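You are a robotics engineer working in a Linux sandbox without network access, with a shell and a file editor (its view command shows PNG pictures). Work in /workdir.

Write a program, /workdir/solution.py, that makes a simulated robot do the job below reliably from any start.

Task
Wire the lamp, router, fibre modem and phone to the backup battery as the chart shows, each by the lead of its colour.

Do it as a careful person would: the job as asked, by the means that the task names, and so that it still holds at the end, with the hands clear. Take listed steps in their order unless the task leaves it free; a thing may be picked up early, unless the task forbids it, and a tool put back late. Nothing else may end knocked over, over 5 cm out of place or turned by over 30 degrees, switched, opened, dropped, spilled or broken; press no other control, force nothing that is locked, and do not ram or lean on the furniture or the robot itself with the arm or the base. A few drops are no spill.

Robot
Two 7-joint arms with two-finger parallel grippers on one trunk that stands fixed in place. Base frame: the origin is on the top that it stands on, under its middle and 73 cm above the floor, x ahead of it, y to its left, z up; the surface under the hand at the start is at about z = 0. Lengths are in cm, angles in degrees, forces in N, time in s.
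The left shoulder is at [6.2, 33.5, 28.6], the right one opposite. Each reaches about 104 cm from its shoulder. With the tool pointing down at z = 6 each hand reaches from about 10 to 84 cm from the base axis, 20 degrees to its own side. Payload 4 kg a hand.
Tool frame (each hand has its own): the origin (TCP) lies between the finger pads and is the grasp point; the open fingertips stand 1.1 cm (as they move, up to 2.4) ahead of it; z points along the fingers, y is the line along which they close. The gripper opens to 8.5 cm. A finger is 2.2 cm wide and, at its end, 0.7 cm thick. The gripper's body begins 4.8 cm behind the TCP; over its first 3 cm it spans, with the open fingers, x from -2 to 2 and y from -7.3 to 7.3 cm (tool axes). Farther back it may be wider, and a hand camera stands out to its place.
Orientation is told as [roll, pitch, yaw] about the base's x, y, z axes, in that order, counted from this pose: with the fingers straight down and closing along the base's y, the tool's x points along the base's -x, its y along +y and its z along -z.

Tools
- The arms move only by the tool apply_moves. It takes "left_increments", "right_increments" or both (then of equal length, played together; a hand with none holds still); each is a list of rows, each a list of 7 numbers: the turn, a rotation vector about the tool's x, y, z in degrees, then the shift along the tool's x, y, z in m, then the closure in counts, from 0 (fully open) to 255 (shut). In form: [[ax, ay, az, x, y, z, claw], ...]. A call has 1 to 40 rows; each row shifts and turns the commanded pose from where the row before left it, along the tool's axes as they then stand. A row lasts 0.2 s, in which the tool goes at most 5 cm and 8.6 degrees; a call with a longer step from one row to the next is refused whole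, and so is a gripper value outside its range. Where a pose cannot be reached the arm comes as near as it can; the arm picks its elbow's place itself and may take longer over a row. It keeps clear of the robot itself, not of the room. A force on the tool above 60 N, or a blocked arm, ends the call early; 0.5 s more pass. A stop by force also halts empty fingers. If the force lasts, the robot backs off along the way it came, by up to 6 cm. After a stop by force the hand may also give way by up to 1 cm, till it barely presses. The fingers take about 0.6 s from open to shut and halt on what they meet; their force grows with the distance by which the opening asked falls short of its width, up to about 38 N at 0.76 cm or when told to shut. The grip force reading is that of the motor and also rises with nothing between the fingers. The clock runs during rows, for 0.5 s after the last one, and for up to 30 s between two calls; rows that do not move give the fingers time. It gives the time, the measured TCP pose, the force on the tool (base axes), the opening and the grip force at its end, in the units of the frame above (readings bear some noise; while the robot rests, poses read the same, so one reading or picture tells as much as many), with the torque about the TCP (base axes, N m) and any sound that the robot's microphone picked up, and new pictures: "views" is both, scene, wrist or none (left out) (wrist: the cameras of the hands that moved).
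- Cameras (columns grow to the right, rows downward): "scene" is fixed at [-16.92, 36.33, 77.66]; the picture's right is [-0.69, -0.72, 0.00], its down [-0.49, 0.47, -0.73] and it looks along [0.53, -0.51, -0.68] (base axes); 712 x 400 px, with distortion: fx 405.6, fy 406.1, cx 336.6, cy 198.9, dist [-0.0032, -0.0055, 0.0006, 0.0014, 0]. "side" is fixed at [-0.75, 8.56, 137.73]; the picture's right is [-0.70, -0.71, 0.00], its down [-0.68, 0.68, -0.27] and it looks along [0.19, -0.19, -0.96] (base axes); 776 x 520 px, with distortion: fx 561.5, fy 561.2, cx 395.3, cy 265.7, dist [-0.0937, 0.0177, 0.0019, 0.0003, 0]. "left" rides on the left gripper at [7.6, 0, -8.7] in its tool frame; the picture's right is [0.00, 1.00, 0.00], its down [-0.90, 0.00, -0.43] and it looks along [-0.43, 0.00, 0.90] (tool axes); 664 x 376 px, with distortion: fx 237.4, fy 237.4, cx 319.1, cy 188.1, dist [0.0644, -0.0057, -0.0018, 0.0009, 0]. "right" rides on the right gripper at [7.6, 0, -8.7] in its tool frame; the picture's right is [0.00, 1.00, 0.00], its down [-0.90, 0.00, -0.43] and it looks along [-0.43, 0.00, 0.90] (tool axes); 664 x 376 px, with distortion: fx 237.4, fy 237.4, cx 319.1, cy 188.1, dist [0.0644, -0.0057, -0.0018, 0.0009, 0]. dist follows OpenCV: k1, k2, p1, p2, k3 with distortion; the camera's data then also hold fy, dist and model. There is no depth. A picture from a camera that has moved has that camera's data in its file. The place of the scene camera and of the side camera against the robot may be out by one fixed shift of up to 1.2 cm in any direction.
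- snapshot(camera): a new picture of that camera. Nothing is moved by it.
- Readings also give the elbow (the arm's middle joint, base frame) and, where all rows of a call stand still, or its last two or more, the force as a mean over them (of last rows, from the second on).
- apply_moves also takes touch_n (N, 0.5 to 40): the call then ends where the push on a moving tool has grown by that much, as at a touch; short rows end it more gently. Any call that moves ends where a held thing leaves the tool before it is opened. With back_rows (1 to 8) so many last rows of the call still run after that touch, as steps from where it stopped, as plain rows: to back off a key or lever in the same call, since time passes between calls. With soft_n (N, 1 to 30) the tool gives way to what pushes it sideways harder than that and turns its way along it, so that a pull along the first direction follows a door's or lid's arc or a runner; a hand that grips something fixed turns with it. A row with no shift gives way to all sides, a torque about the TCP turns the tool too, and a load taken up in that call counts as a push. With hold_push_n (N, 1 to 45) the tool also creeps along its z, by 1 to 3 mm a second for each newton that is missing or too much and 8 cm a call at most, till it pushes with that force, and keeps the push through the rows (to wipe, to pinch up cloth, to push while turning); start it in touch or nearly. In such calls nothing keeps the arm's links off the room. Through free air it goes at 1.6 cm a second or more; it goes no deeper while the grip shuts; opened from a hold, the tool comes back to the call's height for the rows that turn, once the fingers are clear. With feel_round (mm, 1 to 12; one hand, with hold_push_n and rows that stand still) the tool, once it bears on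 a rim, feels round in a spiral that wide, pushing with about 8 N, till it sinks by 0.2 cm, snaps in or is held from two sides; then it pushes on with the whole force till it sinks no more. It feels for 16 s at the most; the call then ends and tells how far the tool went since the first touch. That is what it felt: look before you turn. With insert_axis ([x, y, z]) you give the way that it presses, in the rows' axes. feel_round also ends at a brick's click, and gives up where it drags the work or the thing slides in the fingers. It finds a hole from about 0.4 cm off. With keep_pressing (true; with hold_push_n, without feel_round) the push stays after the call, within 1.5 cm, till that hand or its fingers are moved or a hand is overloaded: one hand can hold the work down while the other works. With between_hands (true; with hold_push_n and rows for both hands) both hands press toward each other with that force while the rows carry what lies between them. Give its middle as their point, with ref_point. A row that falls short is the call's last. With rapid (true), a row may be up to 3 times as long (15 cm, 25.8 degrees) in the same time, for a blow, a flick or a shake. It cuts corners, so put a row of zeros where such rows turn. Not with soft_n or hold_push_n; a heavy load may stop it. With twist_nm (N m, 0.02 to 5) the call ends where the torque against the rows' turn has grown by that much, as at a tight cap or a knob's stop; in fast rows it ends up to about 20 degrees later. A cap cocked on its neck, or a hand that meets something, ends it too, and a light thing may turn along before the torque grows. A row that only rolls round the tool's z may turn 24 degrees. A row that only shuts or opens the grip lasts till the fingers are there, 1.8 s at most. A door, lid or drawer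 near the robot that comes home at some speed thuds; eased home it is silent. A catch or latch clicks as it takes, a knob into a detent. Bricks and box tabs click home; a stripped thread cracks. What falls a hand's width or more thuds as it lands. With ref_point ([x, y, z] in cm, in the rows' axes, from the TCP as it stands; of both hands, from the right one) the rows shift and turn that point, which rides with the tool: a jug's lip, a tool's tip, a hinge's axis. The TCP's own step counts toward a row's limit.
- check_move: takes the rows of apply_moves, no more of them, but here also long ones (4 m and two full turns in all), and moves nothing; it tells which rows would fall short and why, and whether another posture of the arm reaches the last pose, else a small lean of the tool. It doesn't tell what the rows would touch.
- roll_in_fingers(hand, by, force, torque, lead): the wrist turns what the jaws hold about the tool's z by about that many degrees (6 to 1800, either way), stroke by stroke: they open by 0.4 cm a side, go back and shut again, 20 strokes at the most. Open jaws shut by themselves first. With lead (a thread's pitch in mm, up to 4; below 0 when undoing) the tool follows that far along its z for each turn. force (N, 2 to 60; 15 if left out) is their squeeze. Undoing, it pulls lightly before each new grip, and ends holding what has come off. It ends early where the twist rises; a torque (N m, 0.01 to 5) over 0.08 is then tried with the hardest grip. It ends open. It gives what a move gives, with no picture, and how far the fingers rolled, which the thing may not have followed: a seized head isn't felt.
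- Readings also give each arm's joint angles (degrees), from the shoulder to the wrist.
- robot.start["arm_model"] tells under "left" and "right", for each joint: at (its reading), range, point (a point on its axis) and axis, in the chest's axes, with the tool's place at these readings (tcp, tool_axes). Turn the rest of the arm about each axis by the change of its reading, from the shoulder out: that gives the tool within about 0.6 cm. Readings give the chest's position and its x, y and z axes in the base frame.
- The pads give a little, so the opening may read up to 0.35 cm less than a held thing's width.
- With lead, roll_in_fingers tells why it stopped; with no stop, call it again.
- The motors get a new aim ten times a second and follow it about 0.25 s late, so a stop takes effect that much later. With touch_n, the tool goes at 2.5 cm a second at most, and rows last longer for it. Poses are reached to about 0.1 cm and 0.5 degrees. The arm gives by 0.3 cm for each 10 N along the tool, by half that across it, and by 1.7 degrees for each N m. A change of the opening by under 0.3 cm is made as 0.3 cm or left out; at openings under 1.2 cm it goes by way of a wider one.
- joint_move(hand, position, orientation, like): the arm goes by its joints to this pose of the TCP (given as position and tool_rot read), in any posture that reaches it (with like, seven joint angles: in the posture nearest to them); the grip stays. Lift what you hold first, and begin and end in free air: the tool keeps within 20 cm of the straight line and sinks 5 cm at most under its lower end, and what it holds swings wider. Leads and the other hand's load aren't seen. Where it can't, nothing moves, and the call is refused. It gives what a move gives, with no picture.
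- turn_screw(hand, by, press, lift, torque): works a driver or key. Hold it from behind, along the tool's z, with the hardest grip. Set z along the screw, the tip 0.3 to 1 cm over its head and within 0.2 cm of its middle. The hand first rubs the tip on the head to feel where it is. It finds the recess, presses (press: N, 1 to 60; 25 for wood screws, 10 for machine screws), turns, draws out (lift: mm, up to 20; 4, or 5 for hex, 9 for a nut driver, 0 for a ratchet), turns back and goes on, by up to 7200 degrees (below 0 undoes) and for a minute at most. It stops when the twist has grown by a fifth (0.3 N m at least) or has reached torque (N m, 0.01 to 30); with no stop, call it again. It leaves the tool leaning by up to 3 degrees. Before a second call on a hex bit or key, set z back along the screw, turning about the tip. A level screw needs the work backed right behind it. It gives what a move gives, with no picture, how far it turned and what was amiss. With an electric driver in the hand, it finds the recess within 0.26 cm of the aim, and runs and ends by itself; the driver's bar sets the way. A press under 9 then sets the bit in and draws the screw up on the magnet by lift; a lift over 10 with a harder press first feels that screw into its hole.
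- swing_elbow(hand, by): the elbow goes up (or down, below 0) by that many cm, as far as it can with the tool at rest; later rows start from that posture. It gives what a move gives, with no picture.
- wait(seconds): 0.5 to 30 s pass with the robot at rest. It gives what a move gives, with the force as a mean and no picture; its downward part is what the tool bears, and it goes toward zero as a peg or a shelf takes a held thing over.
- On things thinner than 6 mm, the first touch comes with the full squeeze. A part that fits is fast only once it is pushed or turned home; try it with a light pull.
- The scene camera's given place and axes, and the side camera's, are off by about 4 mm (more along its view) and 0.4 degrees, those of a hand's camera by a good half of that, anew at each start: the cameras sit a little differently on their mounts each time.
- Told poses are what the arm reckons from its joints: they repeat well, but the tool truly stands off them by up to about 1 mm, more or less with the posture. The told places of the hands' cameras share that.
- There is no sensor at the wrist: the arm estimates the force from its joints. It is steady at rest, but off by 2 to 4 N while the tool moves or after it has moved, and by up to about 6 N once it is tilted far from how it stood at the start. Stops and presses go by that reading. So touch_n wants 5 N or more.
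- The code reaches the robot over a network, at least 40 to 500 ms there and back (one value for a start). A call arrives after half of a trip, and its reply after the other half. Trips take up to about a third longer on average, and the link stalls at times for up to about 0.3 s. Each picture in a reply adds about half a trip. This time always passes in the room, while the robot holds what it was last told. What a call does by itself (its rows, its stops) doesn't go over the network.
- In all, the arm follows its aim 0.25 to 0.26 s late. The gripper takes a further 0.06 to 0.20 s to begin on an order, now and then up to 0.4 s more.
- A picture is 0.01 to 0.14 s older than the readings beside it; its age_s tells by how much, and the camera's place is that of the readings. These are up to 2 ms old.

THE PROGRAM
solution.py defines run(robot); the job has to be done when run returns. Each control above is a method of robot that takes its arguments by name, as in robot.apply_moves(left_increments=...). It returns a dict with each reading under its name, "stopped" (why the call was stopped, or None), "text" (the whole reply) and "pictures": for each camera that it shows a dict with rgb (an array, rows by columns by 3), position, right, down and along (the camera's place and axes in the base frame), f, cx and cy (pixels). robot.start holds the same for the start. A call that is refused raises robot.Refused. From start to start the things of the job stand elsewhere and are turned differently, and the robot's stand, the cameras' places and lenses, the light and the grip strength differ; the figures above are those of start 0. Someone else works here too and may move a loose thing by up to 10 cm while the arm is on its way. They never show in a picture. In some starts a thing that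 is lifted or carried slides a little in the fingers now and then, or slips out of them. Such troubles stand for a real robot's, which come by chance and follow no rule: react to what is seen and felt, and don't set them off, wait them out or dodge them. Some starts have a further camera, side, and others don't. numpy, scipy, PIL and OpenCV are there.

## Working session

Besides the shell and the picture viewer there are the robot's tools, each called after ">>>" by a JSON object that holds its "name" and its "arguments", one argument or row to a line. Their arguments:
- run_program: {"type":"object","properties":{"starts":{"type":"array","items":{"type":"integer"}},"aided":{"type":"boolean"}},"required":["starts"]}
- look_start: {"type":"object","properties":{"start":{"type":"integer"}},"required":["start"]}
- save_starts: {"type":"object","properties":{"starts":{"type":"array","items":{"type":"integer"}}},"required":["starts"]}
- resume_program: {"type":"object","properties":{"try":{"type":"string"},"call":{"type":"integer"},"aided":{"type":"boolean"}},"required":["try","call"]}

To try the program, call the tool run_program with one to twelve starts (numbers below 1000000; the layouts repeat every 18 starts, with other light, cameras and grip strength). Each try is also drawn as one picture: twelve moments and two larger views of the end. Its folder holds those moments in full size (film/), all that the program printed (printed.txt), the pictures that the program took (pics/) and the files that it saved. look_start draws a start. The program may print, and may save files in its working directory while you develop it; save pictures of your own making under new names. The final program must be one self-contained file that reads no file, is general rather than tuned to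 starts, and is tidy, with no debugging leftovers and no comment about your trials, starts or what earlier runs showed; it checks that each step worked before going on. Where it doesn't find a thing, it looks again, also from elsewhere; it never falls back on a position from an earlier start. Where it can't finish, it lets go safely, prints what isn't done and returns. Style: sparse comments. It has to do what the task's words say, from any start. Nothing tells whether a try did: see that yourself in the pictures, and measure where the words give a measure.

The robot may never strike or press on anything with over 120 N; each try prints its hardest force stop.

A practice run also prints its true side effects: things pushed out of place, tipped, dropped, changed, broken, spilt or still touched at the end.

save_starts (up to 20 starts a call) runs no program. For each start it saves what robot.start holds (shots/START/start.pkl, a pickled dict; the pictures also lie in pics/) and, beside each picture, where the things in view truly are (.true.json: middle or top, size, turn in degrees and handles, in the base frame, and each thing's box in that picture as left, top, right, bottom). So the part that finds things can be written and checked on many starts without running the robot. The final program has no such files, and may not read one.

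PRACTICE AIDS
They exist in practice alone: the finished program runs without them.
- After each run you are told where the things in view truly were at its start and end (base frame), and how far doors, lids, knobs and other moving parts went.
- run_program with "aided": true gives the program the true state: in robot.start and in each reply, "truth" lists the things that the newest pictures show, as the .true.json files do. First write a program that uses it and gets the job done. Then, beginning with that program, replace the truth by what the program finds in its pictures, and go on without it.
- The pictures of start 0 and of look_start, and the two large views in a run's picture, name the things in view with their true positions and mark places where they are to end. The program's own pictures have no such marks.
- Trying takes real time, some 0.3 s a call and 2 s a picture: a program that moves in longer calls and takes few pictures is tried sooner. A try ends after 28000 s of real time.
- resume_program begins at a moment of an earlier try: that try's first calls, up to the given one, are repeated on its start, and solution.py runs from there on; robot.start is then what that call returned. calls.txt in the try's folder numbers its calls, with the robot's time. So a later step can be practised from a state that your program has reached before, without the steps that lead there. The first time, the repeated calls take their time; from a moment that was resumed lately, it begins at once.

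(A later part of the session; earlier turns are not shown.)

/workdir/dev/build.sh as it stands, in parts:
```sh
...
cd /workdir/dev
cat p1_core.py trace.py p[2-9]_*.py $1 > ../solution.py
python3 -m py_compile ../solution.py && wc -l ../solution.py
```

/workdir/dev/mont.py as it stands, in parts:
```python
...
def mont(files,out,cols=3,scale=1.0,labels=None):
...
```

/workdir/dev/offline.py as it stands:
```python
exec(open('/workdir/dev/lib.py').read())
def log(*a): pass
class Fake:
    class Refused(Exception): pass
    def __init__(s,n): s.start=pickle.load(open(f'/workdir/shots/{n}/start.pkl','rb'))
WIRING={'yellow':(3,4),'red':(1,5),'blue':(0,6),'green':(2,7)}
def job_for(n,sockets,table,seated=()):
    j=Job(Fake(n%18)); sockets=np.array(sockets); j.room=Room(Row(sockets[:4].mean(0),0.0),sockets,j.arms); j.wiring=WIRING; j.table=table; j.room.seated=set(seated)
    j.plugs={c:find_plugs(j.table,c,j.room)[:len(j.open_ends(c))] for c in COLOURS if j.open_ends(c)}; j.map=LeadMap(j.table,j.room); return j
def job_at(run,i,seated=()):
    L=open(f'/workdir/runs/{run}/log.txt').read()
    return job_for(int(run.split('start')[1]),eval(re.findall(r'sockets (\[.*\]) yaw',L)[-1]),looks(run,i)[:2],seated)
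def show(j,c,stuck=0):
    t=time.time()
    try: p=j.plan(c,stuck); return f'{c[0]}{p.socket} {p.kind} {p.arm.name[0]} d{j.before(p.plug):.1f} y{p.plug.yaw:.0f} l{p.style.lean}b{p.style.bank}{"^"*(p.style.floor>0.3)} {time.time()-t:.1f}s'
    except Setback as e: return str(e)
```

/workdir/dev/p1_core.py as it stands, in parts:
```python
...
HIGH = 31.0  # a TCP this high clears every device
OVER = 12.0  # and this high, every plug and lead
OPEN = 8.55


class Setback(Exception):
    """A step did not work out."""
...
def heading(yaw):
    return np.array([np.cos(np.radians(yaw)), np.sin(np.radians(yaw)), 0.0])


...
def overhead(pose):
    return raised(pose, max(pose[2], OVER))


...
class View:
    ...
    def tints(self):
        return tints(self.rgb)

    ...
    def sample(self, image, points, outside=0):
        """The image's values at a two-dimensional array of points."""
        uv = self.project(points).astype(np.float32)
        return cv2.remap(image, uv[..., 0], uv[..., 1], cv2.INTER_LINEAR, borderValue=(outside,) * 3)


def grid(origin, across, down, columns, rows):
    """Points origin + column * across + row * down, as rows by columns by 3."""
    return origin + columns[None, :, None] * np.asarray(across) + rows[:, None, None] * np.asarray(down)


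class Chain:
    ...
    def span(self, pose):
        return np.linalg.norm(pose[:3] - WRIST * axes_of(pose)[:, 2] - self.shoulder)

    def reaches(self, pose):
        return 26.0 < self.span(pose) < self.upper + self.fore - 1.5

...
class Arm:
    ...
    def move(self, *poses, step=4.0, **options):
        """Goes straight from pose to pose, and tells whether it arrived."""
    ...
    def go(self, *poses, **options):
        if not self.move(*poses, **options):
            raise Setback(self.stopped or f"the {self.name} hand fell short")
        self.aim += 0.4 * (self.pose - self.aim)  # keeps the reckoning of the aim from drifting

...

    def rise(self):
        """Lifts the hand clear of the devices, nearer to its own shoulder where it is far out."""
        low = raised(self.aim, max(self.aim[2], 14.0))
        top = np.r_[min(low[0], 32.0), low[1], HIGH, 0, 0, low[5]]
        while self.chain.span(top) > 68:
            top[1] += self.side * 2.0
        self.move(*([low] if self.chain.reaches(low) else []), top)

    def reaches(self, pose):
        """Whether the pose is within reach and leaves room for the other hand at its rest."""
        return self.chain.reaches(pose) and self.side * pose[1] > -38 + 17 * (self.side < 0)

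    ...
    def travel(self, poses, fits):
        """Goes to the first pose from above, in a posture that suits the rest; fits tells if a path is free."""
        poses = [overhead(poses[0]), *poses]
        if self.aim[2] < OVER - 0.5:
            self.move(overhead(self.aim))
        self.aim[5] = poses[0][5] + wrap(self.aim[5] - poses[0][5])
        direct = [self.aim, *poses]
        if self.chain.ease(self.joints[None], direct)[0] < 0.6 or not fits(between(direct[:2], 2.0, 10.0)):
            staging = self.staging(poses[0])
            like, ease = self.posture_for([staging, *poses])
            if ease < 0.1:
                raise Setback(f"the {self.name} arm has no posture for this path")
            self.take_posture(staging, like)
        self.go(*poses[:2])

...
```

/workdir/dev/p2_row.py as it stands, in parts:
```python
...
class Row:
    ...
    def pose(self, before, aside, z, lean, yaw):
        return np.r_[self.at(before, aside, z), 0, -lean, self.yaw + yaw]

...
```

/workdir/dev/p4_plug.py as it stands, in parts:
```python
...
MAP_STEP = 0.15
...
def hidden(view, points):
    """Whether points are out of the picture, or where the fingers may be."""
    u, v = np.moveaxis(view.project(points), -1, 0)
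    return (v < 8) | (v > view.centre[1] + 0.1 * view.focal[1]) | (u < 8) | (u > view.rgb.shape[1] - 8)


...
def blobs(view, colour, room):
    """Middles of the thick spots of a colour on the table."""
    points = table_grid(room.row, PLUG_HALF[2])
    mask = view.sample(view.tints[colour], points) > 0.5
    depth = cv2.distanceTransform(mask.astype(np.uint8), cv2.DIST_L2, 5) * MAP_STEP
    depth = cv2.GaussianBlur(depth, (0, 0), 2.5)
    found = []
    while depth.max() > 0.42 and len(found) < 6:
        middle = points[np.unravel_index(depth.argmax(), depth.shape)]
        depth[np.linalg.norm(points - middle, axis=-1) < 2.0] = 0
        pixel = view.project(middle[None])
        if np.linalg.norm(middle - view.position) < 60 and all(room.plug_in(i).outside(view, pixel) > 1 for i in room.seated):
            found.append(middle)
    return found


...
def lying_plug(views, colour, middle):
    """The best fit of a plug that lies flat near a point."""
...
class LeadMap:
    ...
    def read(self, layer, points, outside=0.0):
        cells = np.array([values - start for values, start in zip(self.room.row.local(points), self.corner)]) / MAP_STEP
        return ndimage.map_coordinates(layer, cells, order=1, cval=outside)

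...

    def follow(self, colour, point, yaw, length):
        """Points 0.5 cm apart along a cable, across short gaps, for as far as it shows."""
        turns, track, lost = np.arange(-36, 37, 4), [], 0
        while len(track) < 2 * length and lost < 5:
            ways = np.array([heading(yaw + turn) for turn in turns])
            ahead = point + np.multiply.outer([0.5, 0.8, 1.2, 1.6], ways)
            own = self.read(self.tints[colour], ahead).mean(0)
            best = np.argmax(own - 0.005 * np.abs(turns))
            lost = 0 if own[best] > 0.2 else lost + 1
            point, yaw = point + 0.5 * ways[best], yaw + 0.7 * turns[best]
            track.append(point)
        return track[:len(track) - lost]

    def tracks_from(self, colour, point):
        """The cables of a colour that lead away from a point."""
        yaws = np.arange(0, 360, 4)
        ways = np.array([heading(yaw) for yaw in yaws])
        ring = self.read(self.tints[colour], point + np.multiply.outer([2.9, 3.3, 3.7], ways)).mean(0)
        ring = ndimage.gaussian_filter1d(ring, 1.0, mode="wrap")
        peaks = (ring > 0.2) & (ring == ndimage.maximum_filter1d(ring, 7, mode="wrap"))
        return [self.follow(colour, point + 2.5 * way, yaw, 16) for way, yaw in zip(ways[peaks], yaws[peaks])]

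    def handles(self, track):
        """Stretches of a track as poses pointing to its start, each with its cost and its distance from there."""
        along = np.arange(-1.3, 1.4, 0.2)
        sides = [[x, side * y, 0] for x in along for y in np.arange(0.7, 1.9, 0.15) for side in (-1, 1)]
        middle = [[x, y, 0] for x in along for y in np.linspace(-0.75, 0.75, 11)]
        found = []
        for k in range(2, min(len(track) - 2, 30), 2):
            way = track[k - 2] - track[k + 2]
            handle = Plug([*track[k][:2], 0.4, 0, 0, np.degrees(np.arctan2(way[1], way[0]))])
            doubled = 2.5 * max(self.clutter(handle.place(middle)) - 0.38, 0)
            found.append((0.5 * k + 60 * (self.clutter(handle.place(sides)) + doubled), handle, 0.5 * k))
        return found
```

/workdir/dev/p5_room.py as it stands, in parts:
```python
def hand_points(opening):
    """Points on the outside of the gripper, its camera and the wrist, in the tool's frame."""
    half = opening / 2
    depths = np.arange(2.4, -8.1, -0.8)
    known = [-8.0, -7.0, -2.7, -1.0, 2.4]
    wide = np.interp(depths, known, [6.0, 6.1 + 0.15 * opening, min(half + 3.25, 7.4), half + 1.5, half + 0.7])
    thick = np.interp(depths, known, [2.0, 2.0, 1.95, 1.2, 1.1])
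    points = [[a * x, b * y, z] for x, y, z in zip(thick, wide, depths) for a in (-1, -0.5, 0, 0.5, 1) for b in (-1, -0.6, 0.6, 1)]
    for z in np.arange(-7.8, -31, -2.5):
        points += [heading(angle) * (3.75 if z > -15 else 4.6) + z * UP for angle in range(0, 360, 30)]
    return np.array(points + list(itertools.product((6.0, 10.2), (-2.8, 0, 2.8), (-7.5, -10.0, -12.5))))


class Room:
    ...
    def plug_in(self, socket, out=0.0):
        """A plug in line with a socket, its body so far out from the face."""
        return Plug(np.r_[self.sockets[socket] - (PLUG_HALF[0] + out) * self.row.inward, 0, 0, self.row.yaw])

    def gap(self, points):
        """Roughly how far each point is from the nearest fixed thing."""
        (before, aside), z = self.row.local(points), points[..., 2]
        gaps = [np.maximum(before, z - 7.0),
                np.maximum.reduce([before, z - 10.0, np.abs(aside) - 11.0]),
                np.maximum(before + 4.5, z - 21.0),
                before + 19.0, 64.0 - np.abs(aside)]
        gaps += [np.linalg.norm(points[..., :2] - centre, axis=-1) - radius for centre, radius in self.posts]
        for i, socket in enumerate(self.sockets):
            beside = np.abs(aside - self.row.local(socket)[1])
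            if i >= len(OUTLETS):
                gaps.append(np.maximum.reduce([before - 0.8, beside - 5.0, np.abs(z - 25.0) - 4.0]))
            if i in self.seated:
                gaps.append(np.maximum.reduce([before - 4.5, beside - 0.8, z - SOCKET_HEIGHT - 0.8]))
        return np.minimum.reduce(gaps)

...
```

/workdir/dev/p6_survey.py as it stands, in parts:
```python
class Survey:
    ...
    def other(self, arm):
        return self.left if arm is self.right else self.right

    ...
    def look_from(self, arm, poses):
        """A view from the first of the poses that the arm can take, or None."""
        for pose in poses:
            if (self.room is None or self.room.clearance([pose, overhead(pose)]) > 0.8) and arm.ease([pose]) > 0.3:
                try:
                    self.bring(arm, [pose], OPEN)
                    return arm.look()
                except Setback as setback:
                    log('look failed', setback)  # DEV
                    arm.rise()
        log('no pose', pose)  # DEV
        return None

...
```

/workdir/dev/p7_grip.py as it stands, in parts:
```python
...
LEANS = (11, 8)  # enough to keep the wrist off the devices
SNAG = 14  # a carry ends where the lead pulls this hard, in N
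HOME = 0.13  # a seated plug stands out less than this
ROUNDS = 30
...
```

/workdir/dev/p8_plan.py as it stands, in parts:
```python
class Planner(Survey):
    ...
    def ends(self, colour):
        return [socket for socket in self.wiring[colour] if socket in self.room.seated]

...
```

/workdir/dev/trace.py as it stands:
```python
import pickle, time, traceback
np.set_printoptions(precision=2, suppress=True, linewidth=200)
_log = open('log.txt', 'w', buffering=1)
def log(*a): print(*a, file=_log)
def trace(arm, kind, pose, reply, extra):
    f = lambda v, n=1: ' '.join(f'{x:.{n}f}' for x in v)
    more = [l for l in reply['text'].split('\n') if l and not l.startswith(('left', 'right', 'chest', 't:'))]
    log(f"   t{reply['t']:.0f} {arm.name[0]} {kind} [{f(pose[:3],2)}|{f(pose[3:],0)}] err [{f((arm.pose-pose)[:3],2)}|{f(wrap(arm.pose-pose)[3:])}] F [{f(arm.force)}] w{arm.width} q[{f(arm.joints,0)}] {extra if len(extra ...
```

View /workdir/view/m.png

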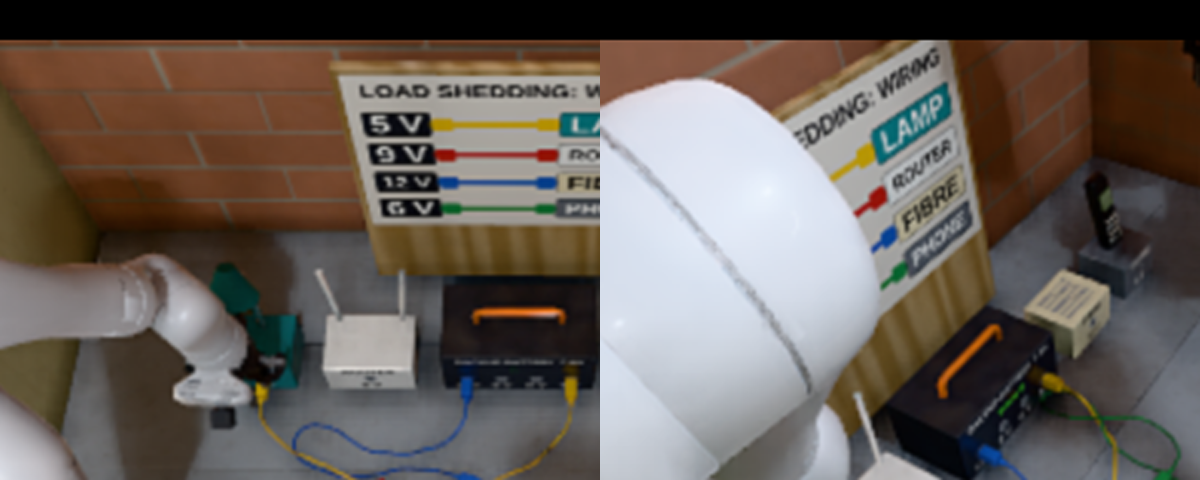

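```bash
cd /workdir/dev; cat > sub.py <<'E'
def sub(f,a,b):
    f='/workdir/dev/'+f; s=open(f).read(); assert s.count(a)==1,(f,a,s.count(a)); open(f,'w').write(s.replace(a,b))
def cut(f,a,z,b):
    f='/workdir/dev/'+f; s=open(f).read(); assert s.count(a)==1,(f,a,s.count(a)); i=s.index(a); k=s.index(z,i+1) if z else len(s); open(f,'w').write(s[:i]+b+s[k:])
E
python3 - <<'E'
exec(open('/workdir/dev/sub.py').read())
sub('p5_room.py','''    return np.array(points + list(itertools.product((6.0, 10.2), (-2.8, 0, 2.8), (-7.5, -10.0, -12.5))))''',
'''    points += itertools.product((6.0, 10.2), (-2.8, 0, 2.8), (-7.5, -10.0, -12.5))
    return np.array(points + list(itertools.product([-6.0], (-2, 0, 2), (-12.5, -14.5))))''')
sub('p5_room.py','np.abs(z - 25.0) - 4.0','np.abs(z - 26.5) - 3.5')
cut('p1_core.py','    def rise(self)','    def reaches(self, pose):\n        """Whether the pose is within','''    def lift(self):
        if self.aim[2] < OVER - 0.5:
            self.go(overhead(self.aim), touch_n=SNAG)

    def rise(self):
        """Lifts the hand clear of the devices, nearer to its own shoulder where it is far out."""
        self.lift()
        top = np.r_[min(self.aim[0], 32.0), self.aim[1], HIGH, 0, 0, self.aim[5]]
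        while self.chain.span(top) > 68:
            top[1] += self.side * 2.0
        self.move(top)
        if self.stopped or self.pose[2] < 20:
            raise Setback(f"the {self.name} hand could not rise")

''')
sub('p1_core.py','''        if self.aim[2] < OVER - 0.5:
            self.move(overhead(self.aim))
''','''        self.lift()
''')
sub('p1_core.py','OPEN = 8.55\n','OPEN = 8.55\nSNAG = 14  # a guarded move ends at this force, in N\n')
sub('p7_grip.py','SNAG = 14  # a carry ends where the lead pulls this hard, in N\n','')
sub('p6_survey.py','''                    log('look failed', setback)  # DEV
                    arm.rise()
''','''                    log('look failed', setback)  # DEV
                    if arm.stopped or self.other(arm).stopped:
                        raise
''')
sub('p4_plug.py','''    mask = view.sample(view.tints[colour], points) > 0.5
    depth = cv2.distanceTransform(mask.astype(np.uint8), cv2.DIST_L2, 5) * MAP_STEP
''','''    masks = {name: (view.sample(tint, points) > 0.4).astype(np.uint8) for name, tint in view.tints.items()}
    own, disc = masks.pop(colour), cv2.getStructuringElement(cv2.MORPH_ELLIPSE, (7, 7))
    covered = cv2.morphologyEx(own, cv2.MORPH_CLOSE, disc) & cv2.dilate(np.max(list(masks.values()), 0), disc)
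    depth = cv2.distanceTransform(own | covered, cv2.DIST_L2, 5) * MAP_STEP
''')
cut('p4_plug.py','    def follow(self','    def tracks_from','''    def follow(self, colour, point, yaw, length):
        """Points 0.5 cm apart along a cable, under others and across short gaps, for as far as it shows."""
        turns, track, lost, seen = np.arange(-36, 37, 4), [], 0, 0
        while len(track) < 2 * length and lost < 5:
            ways = np.array([heading(yaw + turn) for turn in turns])
            ahead = point + np.multiply.outer([0.5, 0.8, 1.2, 1.6], ways)
            own, covered = self.read(self.tints[colour], ahead).mean(0), self.read(self.any, ahead).mean(0)
            best = np.argmax(own + 0.15 * covered - 0.005 * np.abs(turns))
            point, yaw = point + 0.5 * ways[best], yaw + 0.7 * turns[best]
            track.append(point)
            lost, seen = (0, len(track)) if own[best] > 0.2 else (lost + 1 - 0.7 * covered[best], seen)
        return track[:seen]

''')
sub('p4_plug.py','self.follow(colour, point + 2.5 * way, yaw, 16)','self.follow(colour, point + 2.5 * way, yaw, 28)')
sub('p4_plug.py','min(len(track) - 2, 30)','min(len(track) - 2, 54)')
E
cd ..; cat > /tmp/a.py <<'E'
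exec(open('/workdir/dev/offline.py').read())
ims=[]
for run,i,c,seated in ('010_start0',11,'red',{0,2,3,4,5,6,7}),('010_start13',12,'blue',{0,1,2,3,4,5,7}),('010_start13',29,'blue',{0,1,2,3,4,5,7}):
    j=job_at(run,i,seated); print(j.plugs,[lying_plug([v],c,m) for v in j.table for m in blobs(v,c,j.room)])
    P=grid([0,0,0.5],[0,-1,0],[-1,0,0],np.arange(-30,20,0.085),np.arange(-42,-17,0.085))
    im=np.where(hidden(j.table[0],P)[...,None],j.table[1].sample(j.table[1].rgb,P),j.table[0].sample(j.table[0].rgb,P))[...,::-1].copy()
    px=lambda p:(int((30-p[1])/0.085),int((42-p[0])/0.085))
    t=j.map.follow(c,j.room.plug_in(j.ends(c)[0],3).middle,180,58); print(len(t)/2)
    for p in t[::2]: cv2.circle(im,px(p),1,(255,255,255),-1)
    ims.append(im)
mont(ims,'/workdir/view/m.png',2,1.0,None)
E
python3 /tmp/a.py
```

```text
{'red': [Plug([29.08, -9.88, 0.8, 0.0, 0.0, 99.53] f0.91 s0.02)]} [Plug([29.14, -9.86, 0.8, 0.0, 0.0, 281.31] f0.85 s0.01), Plug([29.08, -9.88, 0.8, 0.0, 0.0, 99.53] f0.91 s0.02)]
25.5
{'blue': []} []
0.0
{'blue': []} []
0.0
```

View /workdir/view/m.png

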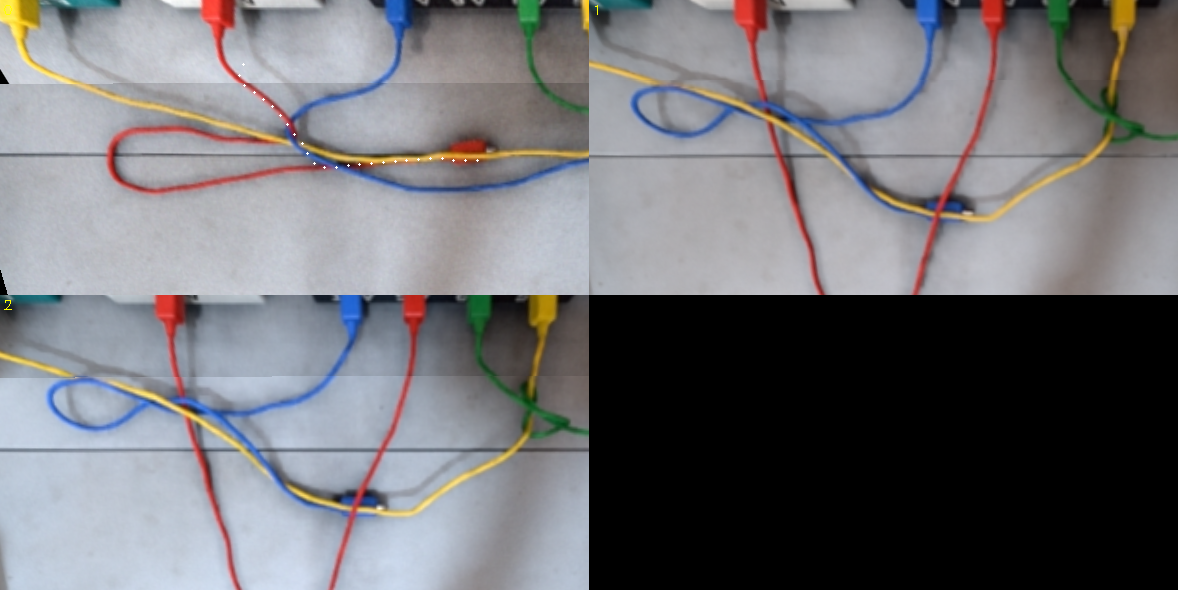

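```bash
cd /workdir; ls; ls dev; wc -l dev/p*.py; cat dev/build.sh
```

```text
__pycache__
dev
pics
runs
shots
solution.py
start0
view
base.py
build.sh
cam.py
kin.py
layouts.py
lib.py
mont.py
offline.py
p1_core.py
p2_row.py
p3_chart.py
p4_plug.py
p5_room.py
p6_survey.py
p7_grip.py
p8_plan.py
p9_job.py
rep.py
sub.py
t_survey.py
trace.py
x.py
  350 dev/p1_core.py
  124 dev/p2_row.py
  104 dev/p3_chart.py
  222 dev/p4_plug.py
   47 dev/p5_room.py
  116 dev/p6_survey.py
   80 dev/p7_grip.py
  163 dev/p8_plan.py
  265 dev/p9_job.py
 1471 total
#!/bin/bash
# usage: build.sh [test file]
cd /workdir/dev
cat p1_core.py trace.py p[2-9]_*.py $1 > ../solution.py
python3 -m py_compile ../solution.py && wc -l ../solution.py
```

```bash
cd /workdir; cat dev/p1_core.py dev/trace.py
```

```text
"""Wires four devices to the backup battery as the wall chart shows.

Lengths are in cm and angles in degrees. A pose is [x, y, z, roll, pitch, yaw].
"""
import collections
import functools
import itertools

import cv2
import numpy as np
from scipy import ndimage
from scipy.optimize import least_squares
from scipy.spatial.transform import Rotation

DOWN = np.diag([-1.0, 1.0, -1.0])
UP = np.array([0.0, 0.0, 1.0])
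WRIST = 30.95  # from the wrist's centre to the TCP
HIGH = 31.0  # a TCP this high clears every device
OVER = 12.0  # and this high, every plug and lead
OPEN = 8.55
SNAG = 14  # a guarded move ends at this force, in N


class Setback(Exception):
    """A step did not work out."""


def axes_of(pose):
    return Rotation.from_euler("xyz", np.asarray(pose, float)[..., 3:], degrees=True).as_matrix() @ DOWN


def heading(yaw):
    return np.array([np.cos(np.radians(yaw)), np.sin(np.radians(yaw)), 0.0])


def wrap(angle):
    return (np.asarray(angle) + 180.0) % 360.0 - 180.0


def unit(v):
    return v / np.linalg.norm(v, axis=-1, keepdims=True)


def shifted(pose, by):
    return np.r_[pose[:3] + by, pose[3:]]


def raised(pose, z):
    return np.r_[pose[:2], z, pose[3:]]


def overhead(pose):
    return raised(pose, max(pose[2], OVER))


def between(poses, step, turn):
    """The poses after the first, filled in to steps no longer than those given."""
    out = []
    for a, b in zip(poses, poses[1:]):
        n = max(np.linalg.norm((b - a)[:3]) / step, np.linalg.norm((b - a)[3:]) / turn, 1)
        out += list(np.linspace(a, b, int(np.ceil(n)) + 1)[1:])
    return out


class View:
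    """A picture with its camera; mount is a correction (shift, turn) in the camera's own axes."""

    def __init__(self, picture, mount=np.zeros(6)):
        self.picture = picture
        self.rgb = np.asarray(picture["rgb"])
        told = np.array([picture["right"], picture["down"], picture["along"]], float)
        self.axes = Rotation.from_rotvec(mount[3:], degrees=True).as_matrix() @ told
        self.position = np.array(picture["position"], float) + mount[:3] @ told
        self.focal = np.array([picture["f"], picture.get("fy", picture["f"])], float)
        self.centre = np.array([picture["cx"], picture["cy"]], float)
        self.dist = np.array(picture.get("dist", np.zeros(5)), float)

    def tints(self):
        return tints(self.rgb)

    def deep_tints(self):
        """Tints that hold up in the gripper's shadow."""
        return tints(self.rgb, 0.1)

    def project(self, points):
        """Pixels of points; those behind the camera or far to its side fall outside the picture."""
        q = (np.asarray(points, float) - self.position) @ self.axes.T
        depth = np.maximum(q[..., 2], 0.5 * np.hypot(q[..., 0], q[..., 1]) + 1e-6)
        x, y = q[..., 0] / depth, q[..., 1] / depth
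        k1, k2, p1, p2, k3 = self.dist
        r = x * x + y * y
        g = 1 + r * (k1 + r * (k2 + r * k3))
        u = x * g + 2 * p1 * x * y + p2 * (r + 2 * x * x)
        v = y * g + p1 * (r + 2 * y * y) + 2 * p2 * x * y
        return np.stack([u, v], -1) * self.focal + self.centre

    def rays(self, pixels):
        matrix = np.array([[self.focal[0], 0, self.centre[0]], [0, self.focal[1], self.centre[1]], [0, 0, 1]])
        flat = cv2.undistortPoints(np.asarray(pixels, float).reshape(-1, 1, 2), matrix, self.dist).reshape(-1, 2)
        return np.c_[flat, np.ones(len(flat))] @ self.axes

    def sample(self, image, points, outside=0):
        """The image's values at a two-dimensional array of points."""
        uv = self.project(points).astype(np.float32)
        return cv2.remap(image, uv[..., 0], uv[..., 1], cv2.INTER_LINEAR, borderValue=(outside,) * 3)


def grid(origin, across, down, columns, rows):
    """Points origin + column * across + row * down, as rows by columns by 3."""
    return origin + columns[None, :, None] * np.asarray(across) + rows[:, None, None] * np.asarray(down)


class Chain:
    """Kinematics of one arm, for many postures at a time."""

    def __init__(self, start, name):
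        model = start["arm_model"][name]
        chest, origin = np.array(start["chest axes"], float), np.array(start["chest position"], float)
        self.at = np.array(model["at"], float)
        self.low, self.high = np.array(model["range"], float).T
        self.points = np.array(model["point"]) @ chest + origin
        self.hinges = unit(np.array(model["axis"]) @ chest)
        self.tcp = np.array(model["tcp"]) @ chest + origin
        self.tool = (np.array(model["tool_axes"]) @ chest).T
        self.shoulder = self.points[1]
        _, tool, points, hinges = self.forward(np.zeros((1, 7)))
        self.upright = tool[0]
        self.sense = np.sign(hinges[0] @ [0, 1, 1])
        self.upper, self.fore = np.diff(points[0, [1, 3, 5], 2])

    def forward(self, q):
        frame, shift = np.tile(np.eye(3), (len(q), 1, 1)), np.zeros((len(q), 3))
        points, hinges = [], []
        for point, hinge, angle in zip(self.points, self.hinges, np.radians(q - self.at).T):
            points.append(frame @ point + shift)
            hinges.append(frame @ hinge)
            frame = frame @ Rotation.from_rotvec(np.outer(angle, hinge)).as_matrix()
            shift = points[-1] - frame @ point
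        return frame @ self.tcp + shift, frame @ self.tool, np.stack(points, 1), np.stack(hinges, 1)

    def span(self, pose):
        return np.linalg.norm(pose[:3] - WRIST * axes_of(pose)[:, 2] - self.shoulder)

    def reaches(self, pose):
        return 26.0 < self.span(pose) < self.upper + self.fore - 1.5

    def postures(self, pose, swivels):
        """Joint angles for a pose, with the elbow swung from the top by each of the swivels."""
        tool = axes_of(pose)
        line = pose[:3] - WRIST * tool[:, 2] - self.shoulder
        span, along = np.linalg.norm(line), unit(line)
        ahead = (self.upper**2 - self.fore**2 + span**2) / (2 * span)
        top = unit(UP - along * along[2])
        out = []
        for swivel in np.radians(swivels):
            side = top * np.cos(swivel) + np.cross(along, top) * np.sin(swivel)
            elbow = ahead * along + np.sqrt(max(self.upper**2 - ahead**2, 1.0)) * side
            upper, fore = unit(elbow), unit(line - elbow)
            hinge = unit(np.cross(upper, fore))
            a, b, c = Rotation.from_matrix(np.c_[np.cross(hinge, upper), hinge, upper]).as_euler("ZYZ", degrees=True)
            wrist = np.c_[np.cross(hinge, fore), hinge, fore].T @ tool @ self.upright.T
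            rest = [np.degrees(np.arccos(upper @ fore)), *Rotation.from_matrix(wrist).as_euler("ZYZ", degrees=True)]
            out += [[a, b, c, *rest], [a + 180, -b, c + 180, *rest]]
        return wrap(np.array(out) * self.sense)

    def towards(self, q, pose):
        """The least change of the joints that brings the tool to a pose nearby."""
        target = axes_of(pose)
        for _ in range(2):
            tcp, tool, points, hinges = self.forward(q)
            error = np.c_[(pose[:3] - tcp) / 30, Rotation.from_matrix(target @ tool.transpose(0, 2, 1)).as_rotvec()]
            rates = np.concatenate([np.cross(hinges, tcp[:, None] - points) / 30, hinges], 2)
            weights = np.linalg.solve(rates.transpose(0, 2, 1) @ rates + 1e-4 * np.eye(6), error[..., None])
            q = q + np.degrees(rates @ weights)[..., 0]
        return q, points

    def ease(self, q, poses):
        """The least margin of each posture along a path, from joint limits and the room; 1 is ample."""
        worst = np.full(len(q), 1.0)
        side = np.sign(self.shoulder[1])
        for pose in [poses[0]] + between(poses, 5.0, 12.0):
            q, points = self.towards(q, pose)
            limits = np.minimum(q - self.low, self.high - q) / [30, 20, 30, 4, 30, 12, 25]
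            elbow = points[:, 3]
            room = np.c_[(np.where(side > 0, 47, 62) - side * elbow[:, 1]) / 5,
                         (np.hypot(elbow[:, 0], elbow[:, 1]) - 13) / 6,
                         (elbow[:, 2] - 28) / 8,
                         (np.abs(q[:, 5]) + 8) / 25]
            worst = np.minimum(worst, np.c_[limits, room].min(1))
        return worst


class Arm:
    def __init__(self, robot, name):
        self.robot, self.name = robot, name
        self.chain = Chain(robot.start, name)
        self.side = 1 if name == "left" else -1
        self.rest = np.array([32.0, 38.0, HIGH] if self.side > 0 else [34.0, -56.0, HIGH])
        self.mount = np.zeros(6)
        self.claw = 0
        self.heard = ""
        self.shots = 0  # DEV
        self.aim = np.zeros(6)
        self.read(robot.start, True)

    def read(self, reply, adopt=False):
        """Takes in a reply. The aim follows the readings only after a stop or a miss."""
        self.pose = np.r_[reply[self.name + "_position"], reply[self.name + "_tool_rot"]].astype(float)
        self.pose[5] = self.aim[5] + wrap(self.pose[5] - self.aim[5])
        self.joints = np.array(reply[self.name + "_joint angles"], float)
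        self.force = np.array(reply[self.name + "_force"], float)  # DEV
        self.width = reply[self.name + "_width"]
        self.stopped = reply["stopped"]
        self.listen(reply)
        if adopt or self.stopped or self.off(self.aim) > 0.6:
            self.aim = self.pose.copy()

    def listen(self, reply):
        self.heard += reply["text"].partition("heard:")[2].partition("\n")[0]

    def off(self, pose):
        return max(np.linalg.norm((self.pose - pose)[:3]), np.linalg.norm(wrap((self.pose - pose)[3:])) / 4)

    def rows(self, poses):
        out = []
        for a, b in zip([self.aim] + poses, poses):
            frame = axes_of(a)
            turn = Rotation.from_matrix(frame.T @ axes_of(b)).as_rotvec(degrees=True)
            out.append([float(v) for v in (*turn, *((b - a)[:3] @ frame / 100), self.claw)])
        return out

    def call(self, control, **arguments):
        try:
            return control(**arguments)
        except self.robot.Refused as refusal:
            raise Setback(str(refusal))

    def play(self, poses, **options):
        reply = self.call(self.robot.apply_moves, **{self.name + "_increments": self.rows(poses)}, **options)
        path, self.aim = [self.aim, *poses], poses[-1].copy()
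        self.read(reply, "hold_push_n" in options)
        if "row's line" in (self.stopped or ""):
            self.aim = min(between(path, 0.02, 0.5), key=self.off)
        trace(self, 'play', poses[-1], reply, options)  # DEV
        return reply

    def move(self, *poses, step=4.0, **options):
        """Goes straight from pose to pose, and tells whether it arrived."""
        path = between([self.aim, *poses], step, 7.0)
        for i in range(0, len(path), 40):
            self.play(path[i:i + 40], **options)
            if self.stopped:
                return False
        return self.off(poses[-1]) < 0.6

    def go(self, *poses, **options):
        if not self.move(*poses, **options):
            raise Setback(self.stopped or f"the {self.name} hand fell short")
        self.aim += 0.4 * (self.pose - self.aim)  # keeps the reckoning of the aim from drifting

    def jaws(self, opening):
        self.claw = claw_for(opening)
        self.play([self.aim])

    def look(self):
        reply = self.call(self.robot.snapshot, camera=self.name)
        self.listen(reply)
        self.shots += 1  # DEV
        log('   look', self.name, self.shots, self.aim)  # DEV
        return View(reply["pictures"][self.name], self.mount)

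    def posture_for(self, poses):
        """The best posture in which to begin a path, and its margin."""
        if not all(self.chain.reaches(pose) for pose in poses):
            return None, -1.0
        swivels = np.arange(-60, 61, 15)
        q = self.chain.postures(poses[0], swivels)
        ease = self.chain.ease(q, poses)
        best = np.argmax(ease - np.abs(q - self.joints).sum(1) / 3000 - np.abs(np.repeat(swivels, 2)) / 400)
        return q[best], ease[best]

    def staging(self, pose):
        """A high pose, turned like the one given, at which the arm may take a new posture."""
        return np.array([32.0, 6.0 if self.side > 0 else -12.0, HIGH, 0, 0, pose[5]])

    def take_posture(self, pose, like):
        if self.pose[2] < HIGH - 1:
            self.rise()
        reply = self.call(self.robot.joint_move, hand=self.name, position=pose[:3].tolist(),
                          orientation=wrap(pose[3:]).tolist(), like=like.tolist())
        self.aim = pose.copy()
        self.read(reply)
        trace(self, 'joint', pose, reply, like.round())  # DEV
        if self.off(pose) > 0.6:
            raise Setback(f"the {self.name} arm did not reach its posture")

    def lift(self):
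        if self.aim[2] < OVER - 0.5:
            self.go(overhead(self.aim), touch_n=SNAG)

    def rise(self):
        """Lifts the hand clear of the devices, nearer to its own shoulder where it is far out."""
        self.lift()
        top = np.r_[min(self.aim[0], 32.0), self.aim[1], HIGH, 0, 0, self.aim[5]]
        while self.chain.span(top) > 68:
            top[1] += self.side * 2.0
        self.move(top)
        if self.stopped or self.pose[2] < 20:
            raise Setback(f"the {self.name} hand could not rise")

    def reaches(self, pose):
        """Whether the pose is within reach and leaves room for the other hand at its rest."""
        return self.chain.reaches(pose) and self.side * pose[1] > -38 + 17 * (self.side < 0)

    def ease(self, poses):
        if not all(self.reaches(pose) for pose in poses):
            return -1.0
        return self.posture_for([self.staging(poses[0]), overhead(poses[0]), *poses])[1]

    def travel(self, poses, fits):
        """Goes to the first pose from above, in a posture that suits the rest; fits tells if a path is free."""
        poses = [overhead(poses[0]), *poses]
        self.lift()
        self.aim[5] = poses[0][5] + wrap(self.aim[5] - poses[0][5])
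        direct = [self.aim, *poses]
        if self.chain.ease(self.joints[None], direct)[0] < 0.6 or not fits(between(direct[:2], 2.0, 10.0)):
            staging = self.staging(poses[0])
            like, ease = self.posture_for([staging, *poses])
            if ease < 0.1:
                raise Setback(f"the {self.name} arm has no posture for this path")
            self.take_posture(staging, like)
        self.go(*poses[:2])

    def park(self):
        if np.linalg.norm(self.pose[:3] - self.rest) < 2:
            return
        options = []
        for yaw in (-90, 0, 60) if self.side < 0 else (60, 100, -30):
            pose = np.r_[self.rest, 0, 0, yaw]
            like, ease = self.posture_for([pose])
            options.append((ease - np.abs(like - self.joints).sum() / 500, pose, like))
        self.take_posture(*max(options, key=lambda option: option[0])[1:])


def claw_for(opening):
    return float(np.clip(255 * (1 - opening / OPEN), 0, 255))


import pickle, time, traceback
np.set_printoptions(precision=2, suppress=True, linewidth=200)
_log = open('log.txt', 'w', buffering=1)
def log(*a): print(*a, file=_log)
def trace(arm, kind, pose, reply, extra):
    f = lambda v, n=1: ' '.join(f'{x:.{n}f}' for x in v)
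    more = [l for l in reply['text'].split('\n') if l and not l.startswith(('left', 'right', 'chest', 't:'))]
    log(f"   t{reply['t']:.0f} {arm.name[0]} {kind} [{f(pose[:3],2)}|{f(pose[3:],0)}] err [{f((arm.pose-pose)[:3],2)}|{f(wrap(arm.pose-pose)[3:])}] F [{f(arm.force)}] w{arm.width} q[{f(arm.joints,0)}] {extra if len(extra) else ''} {more or ''}")
```

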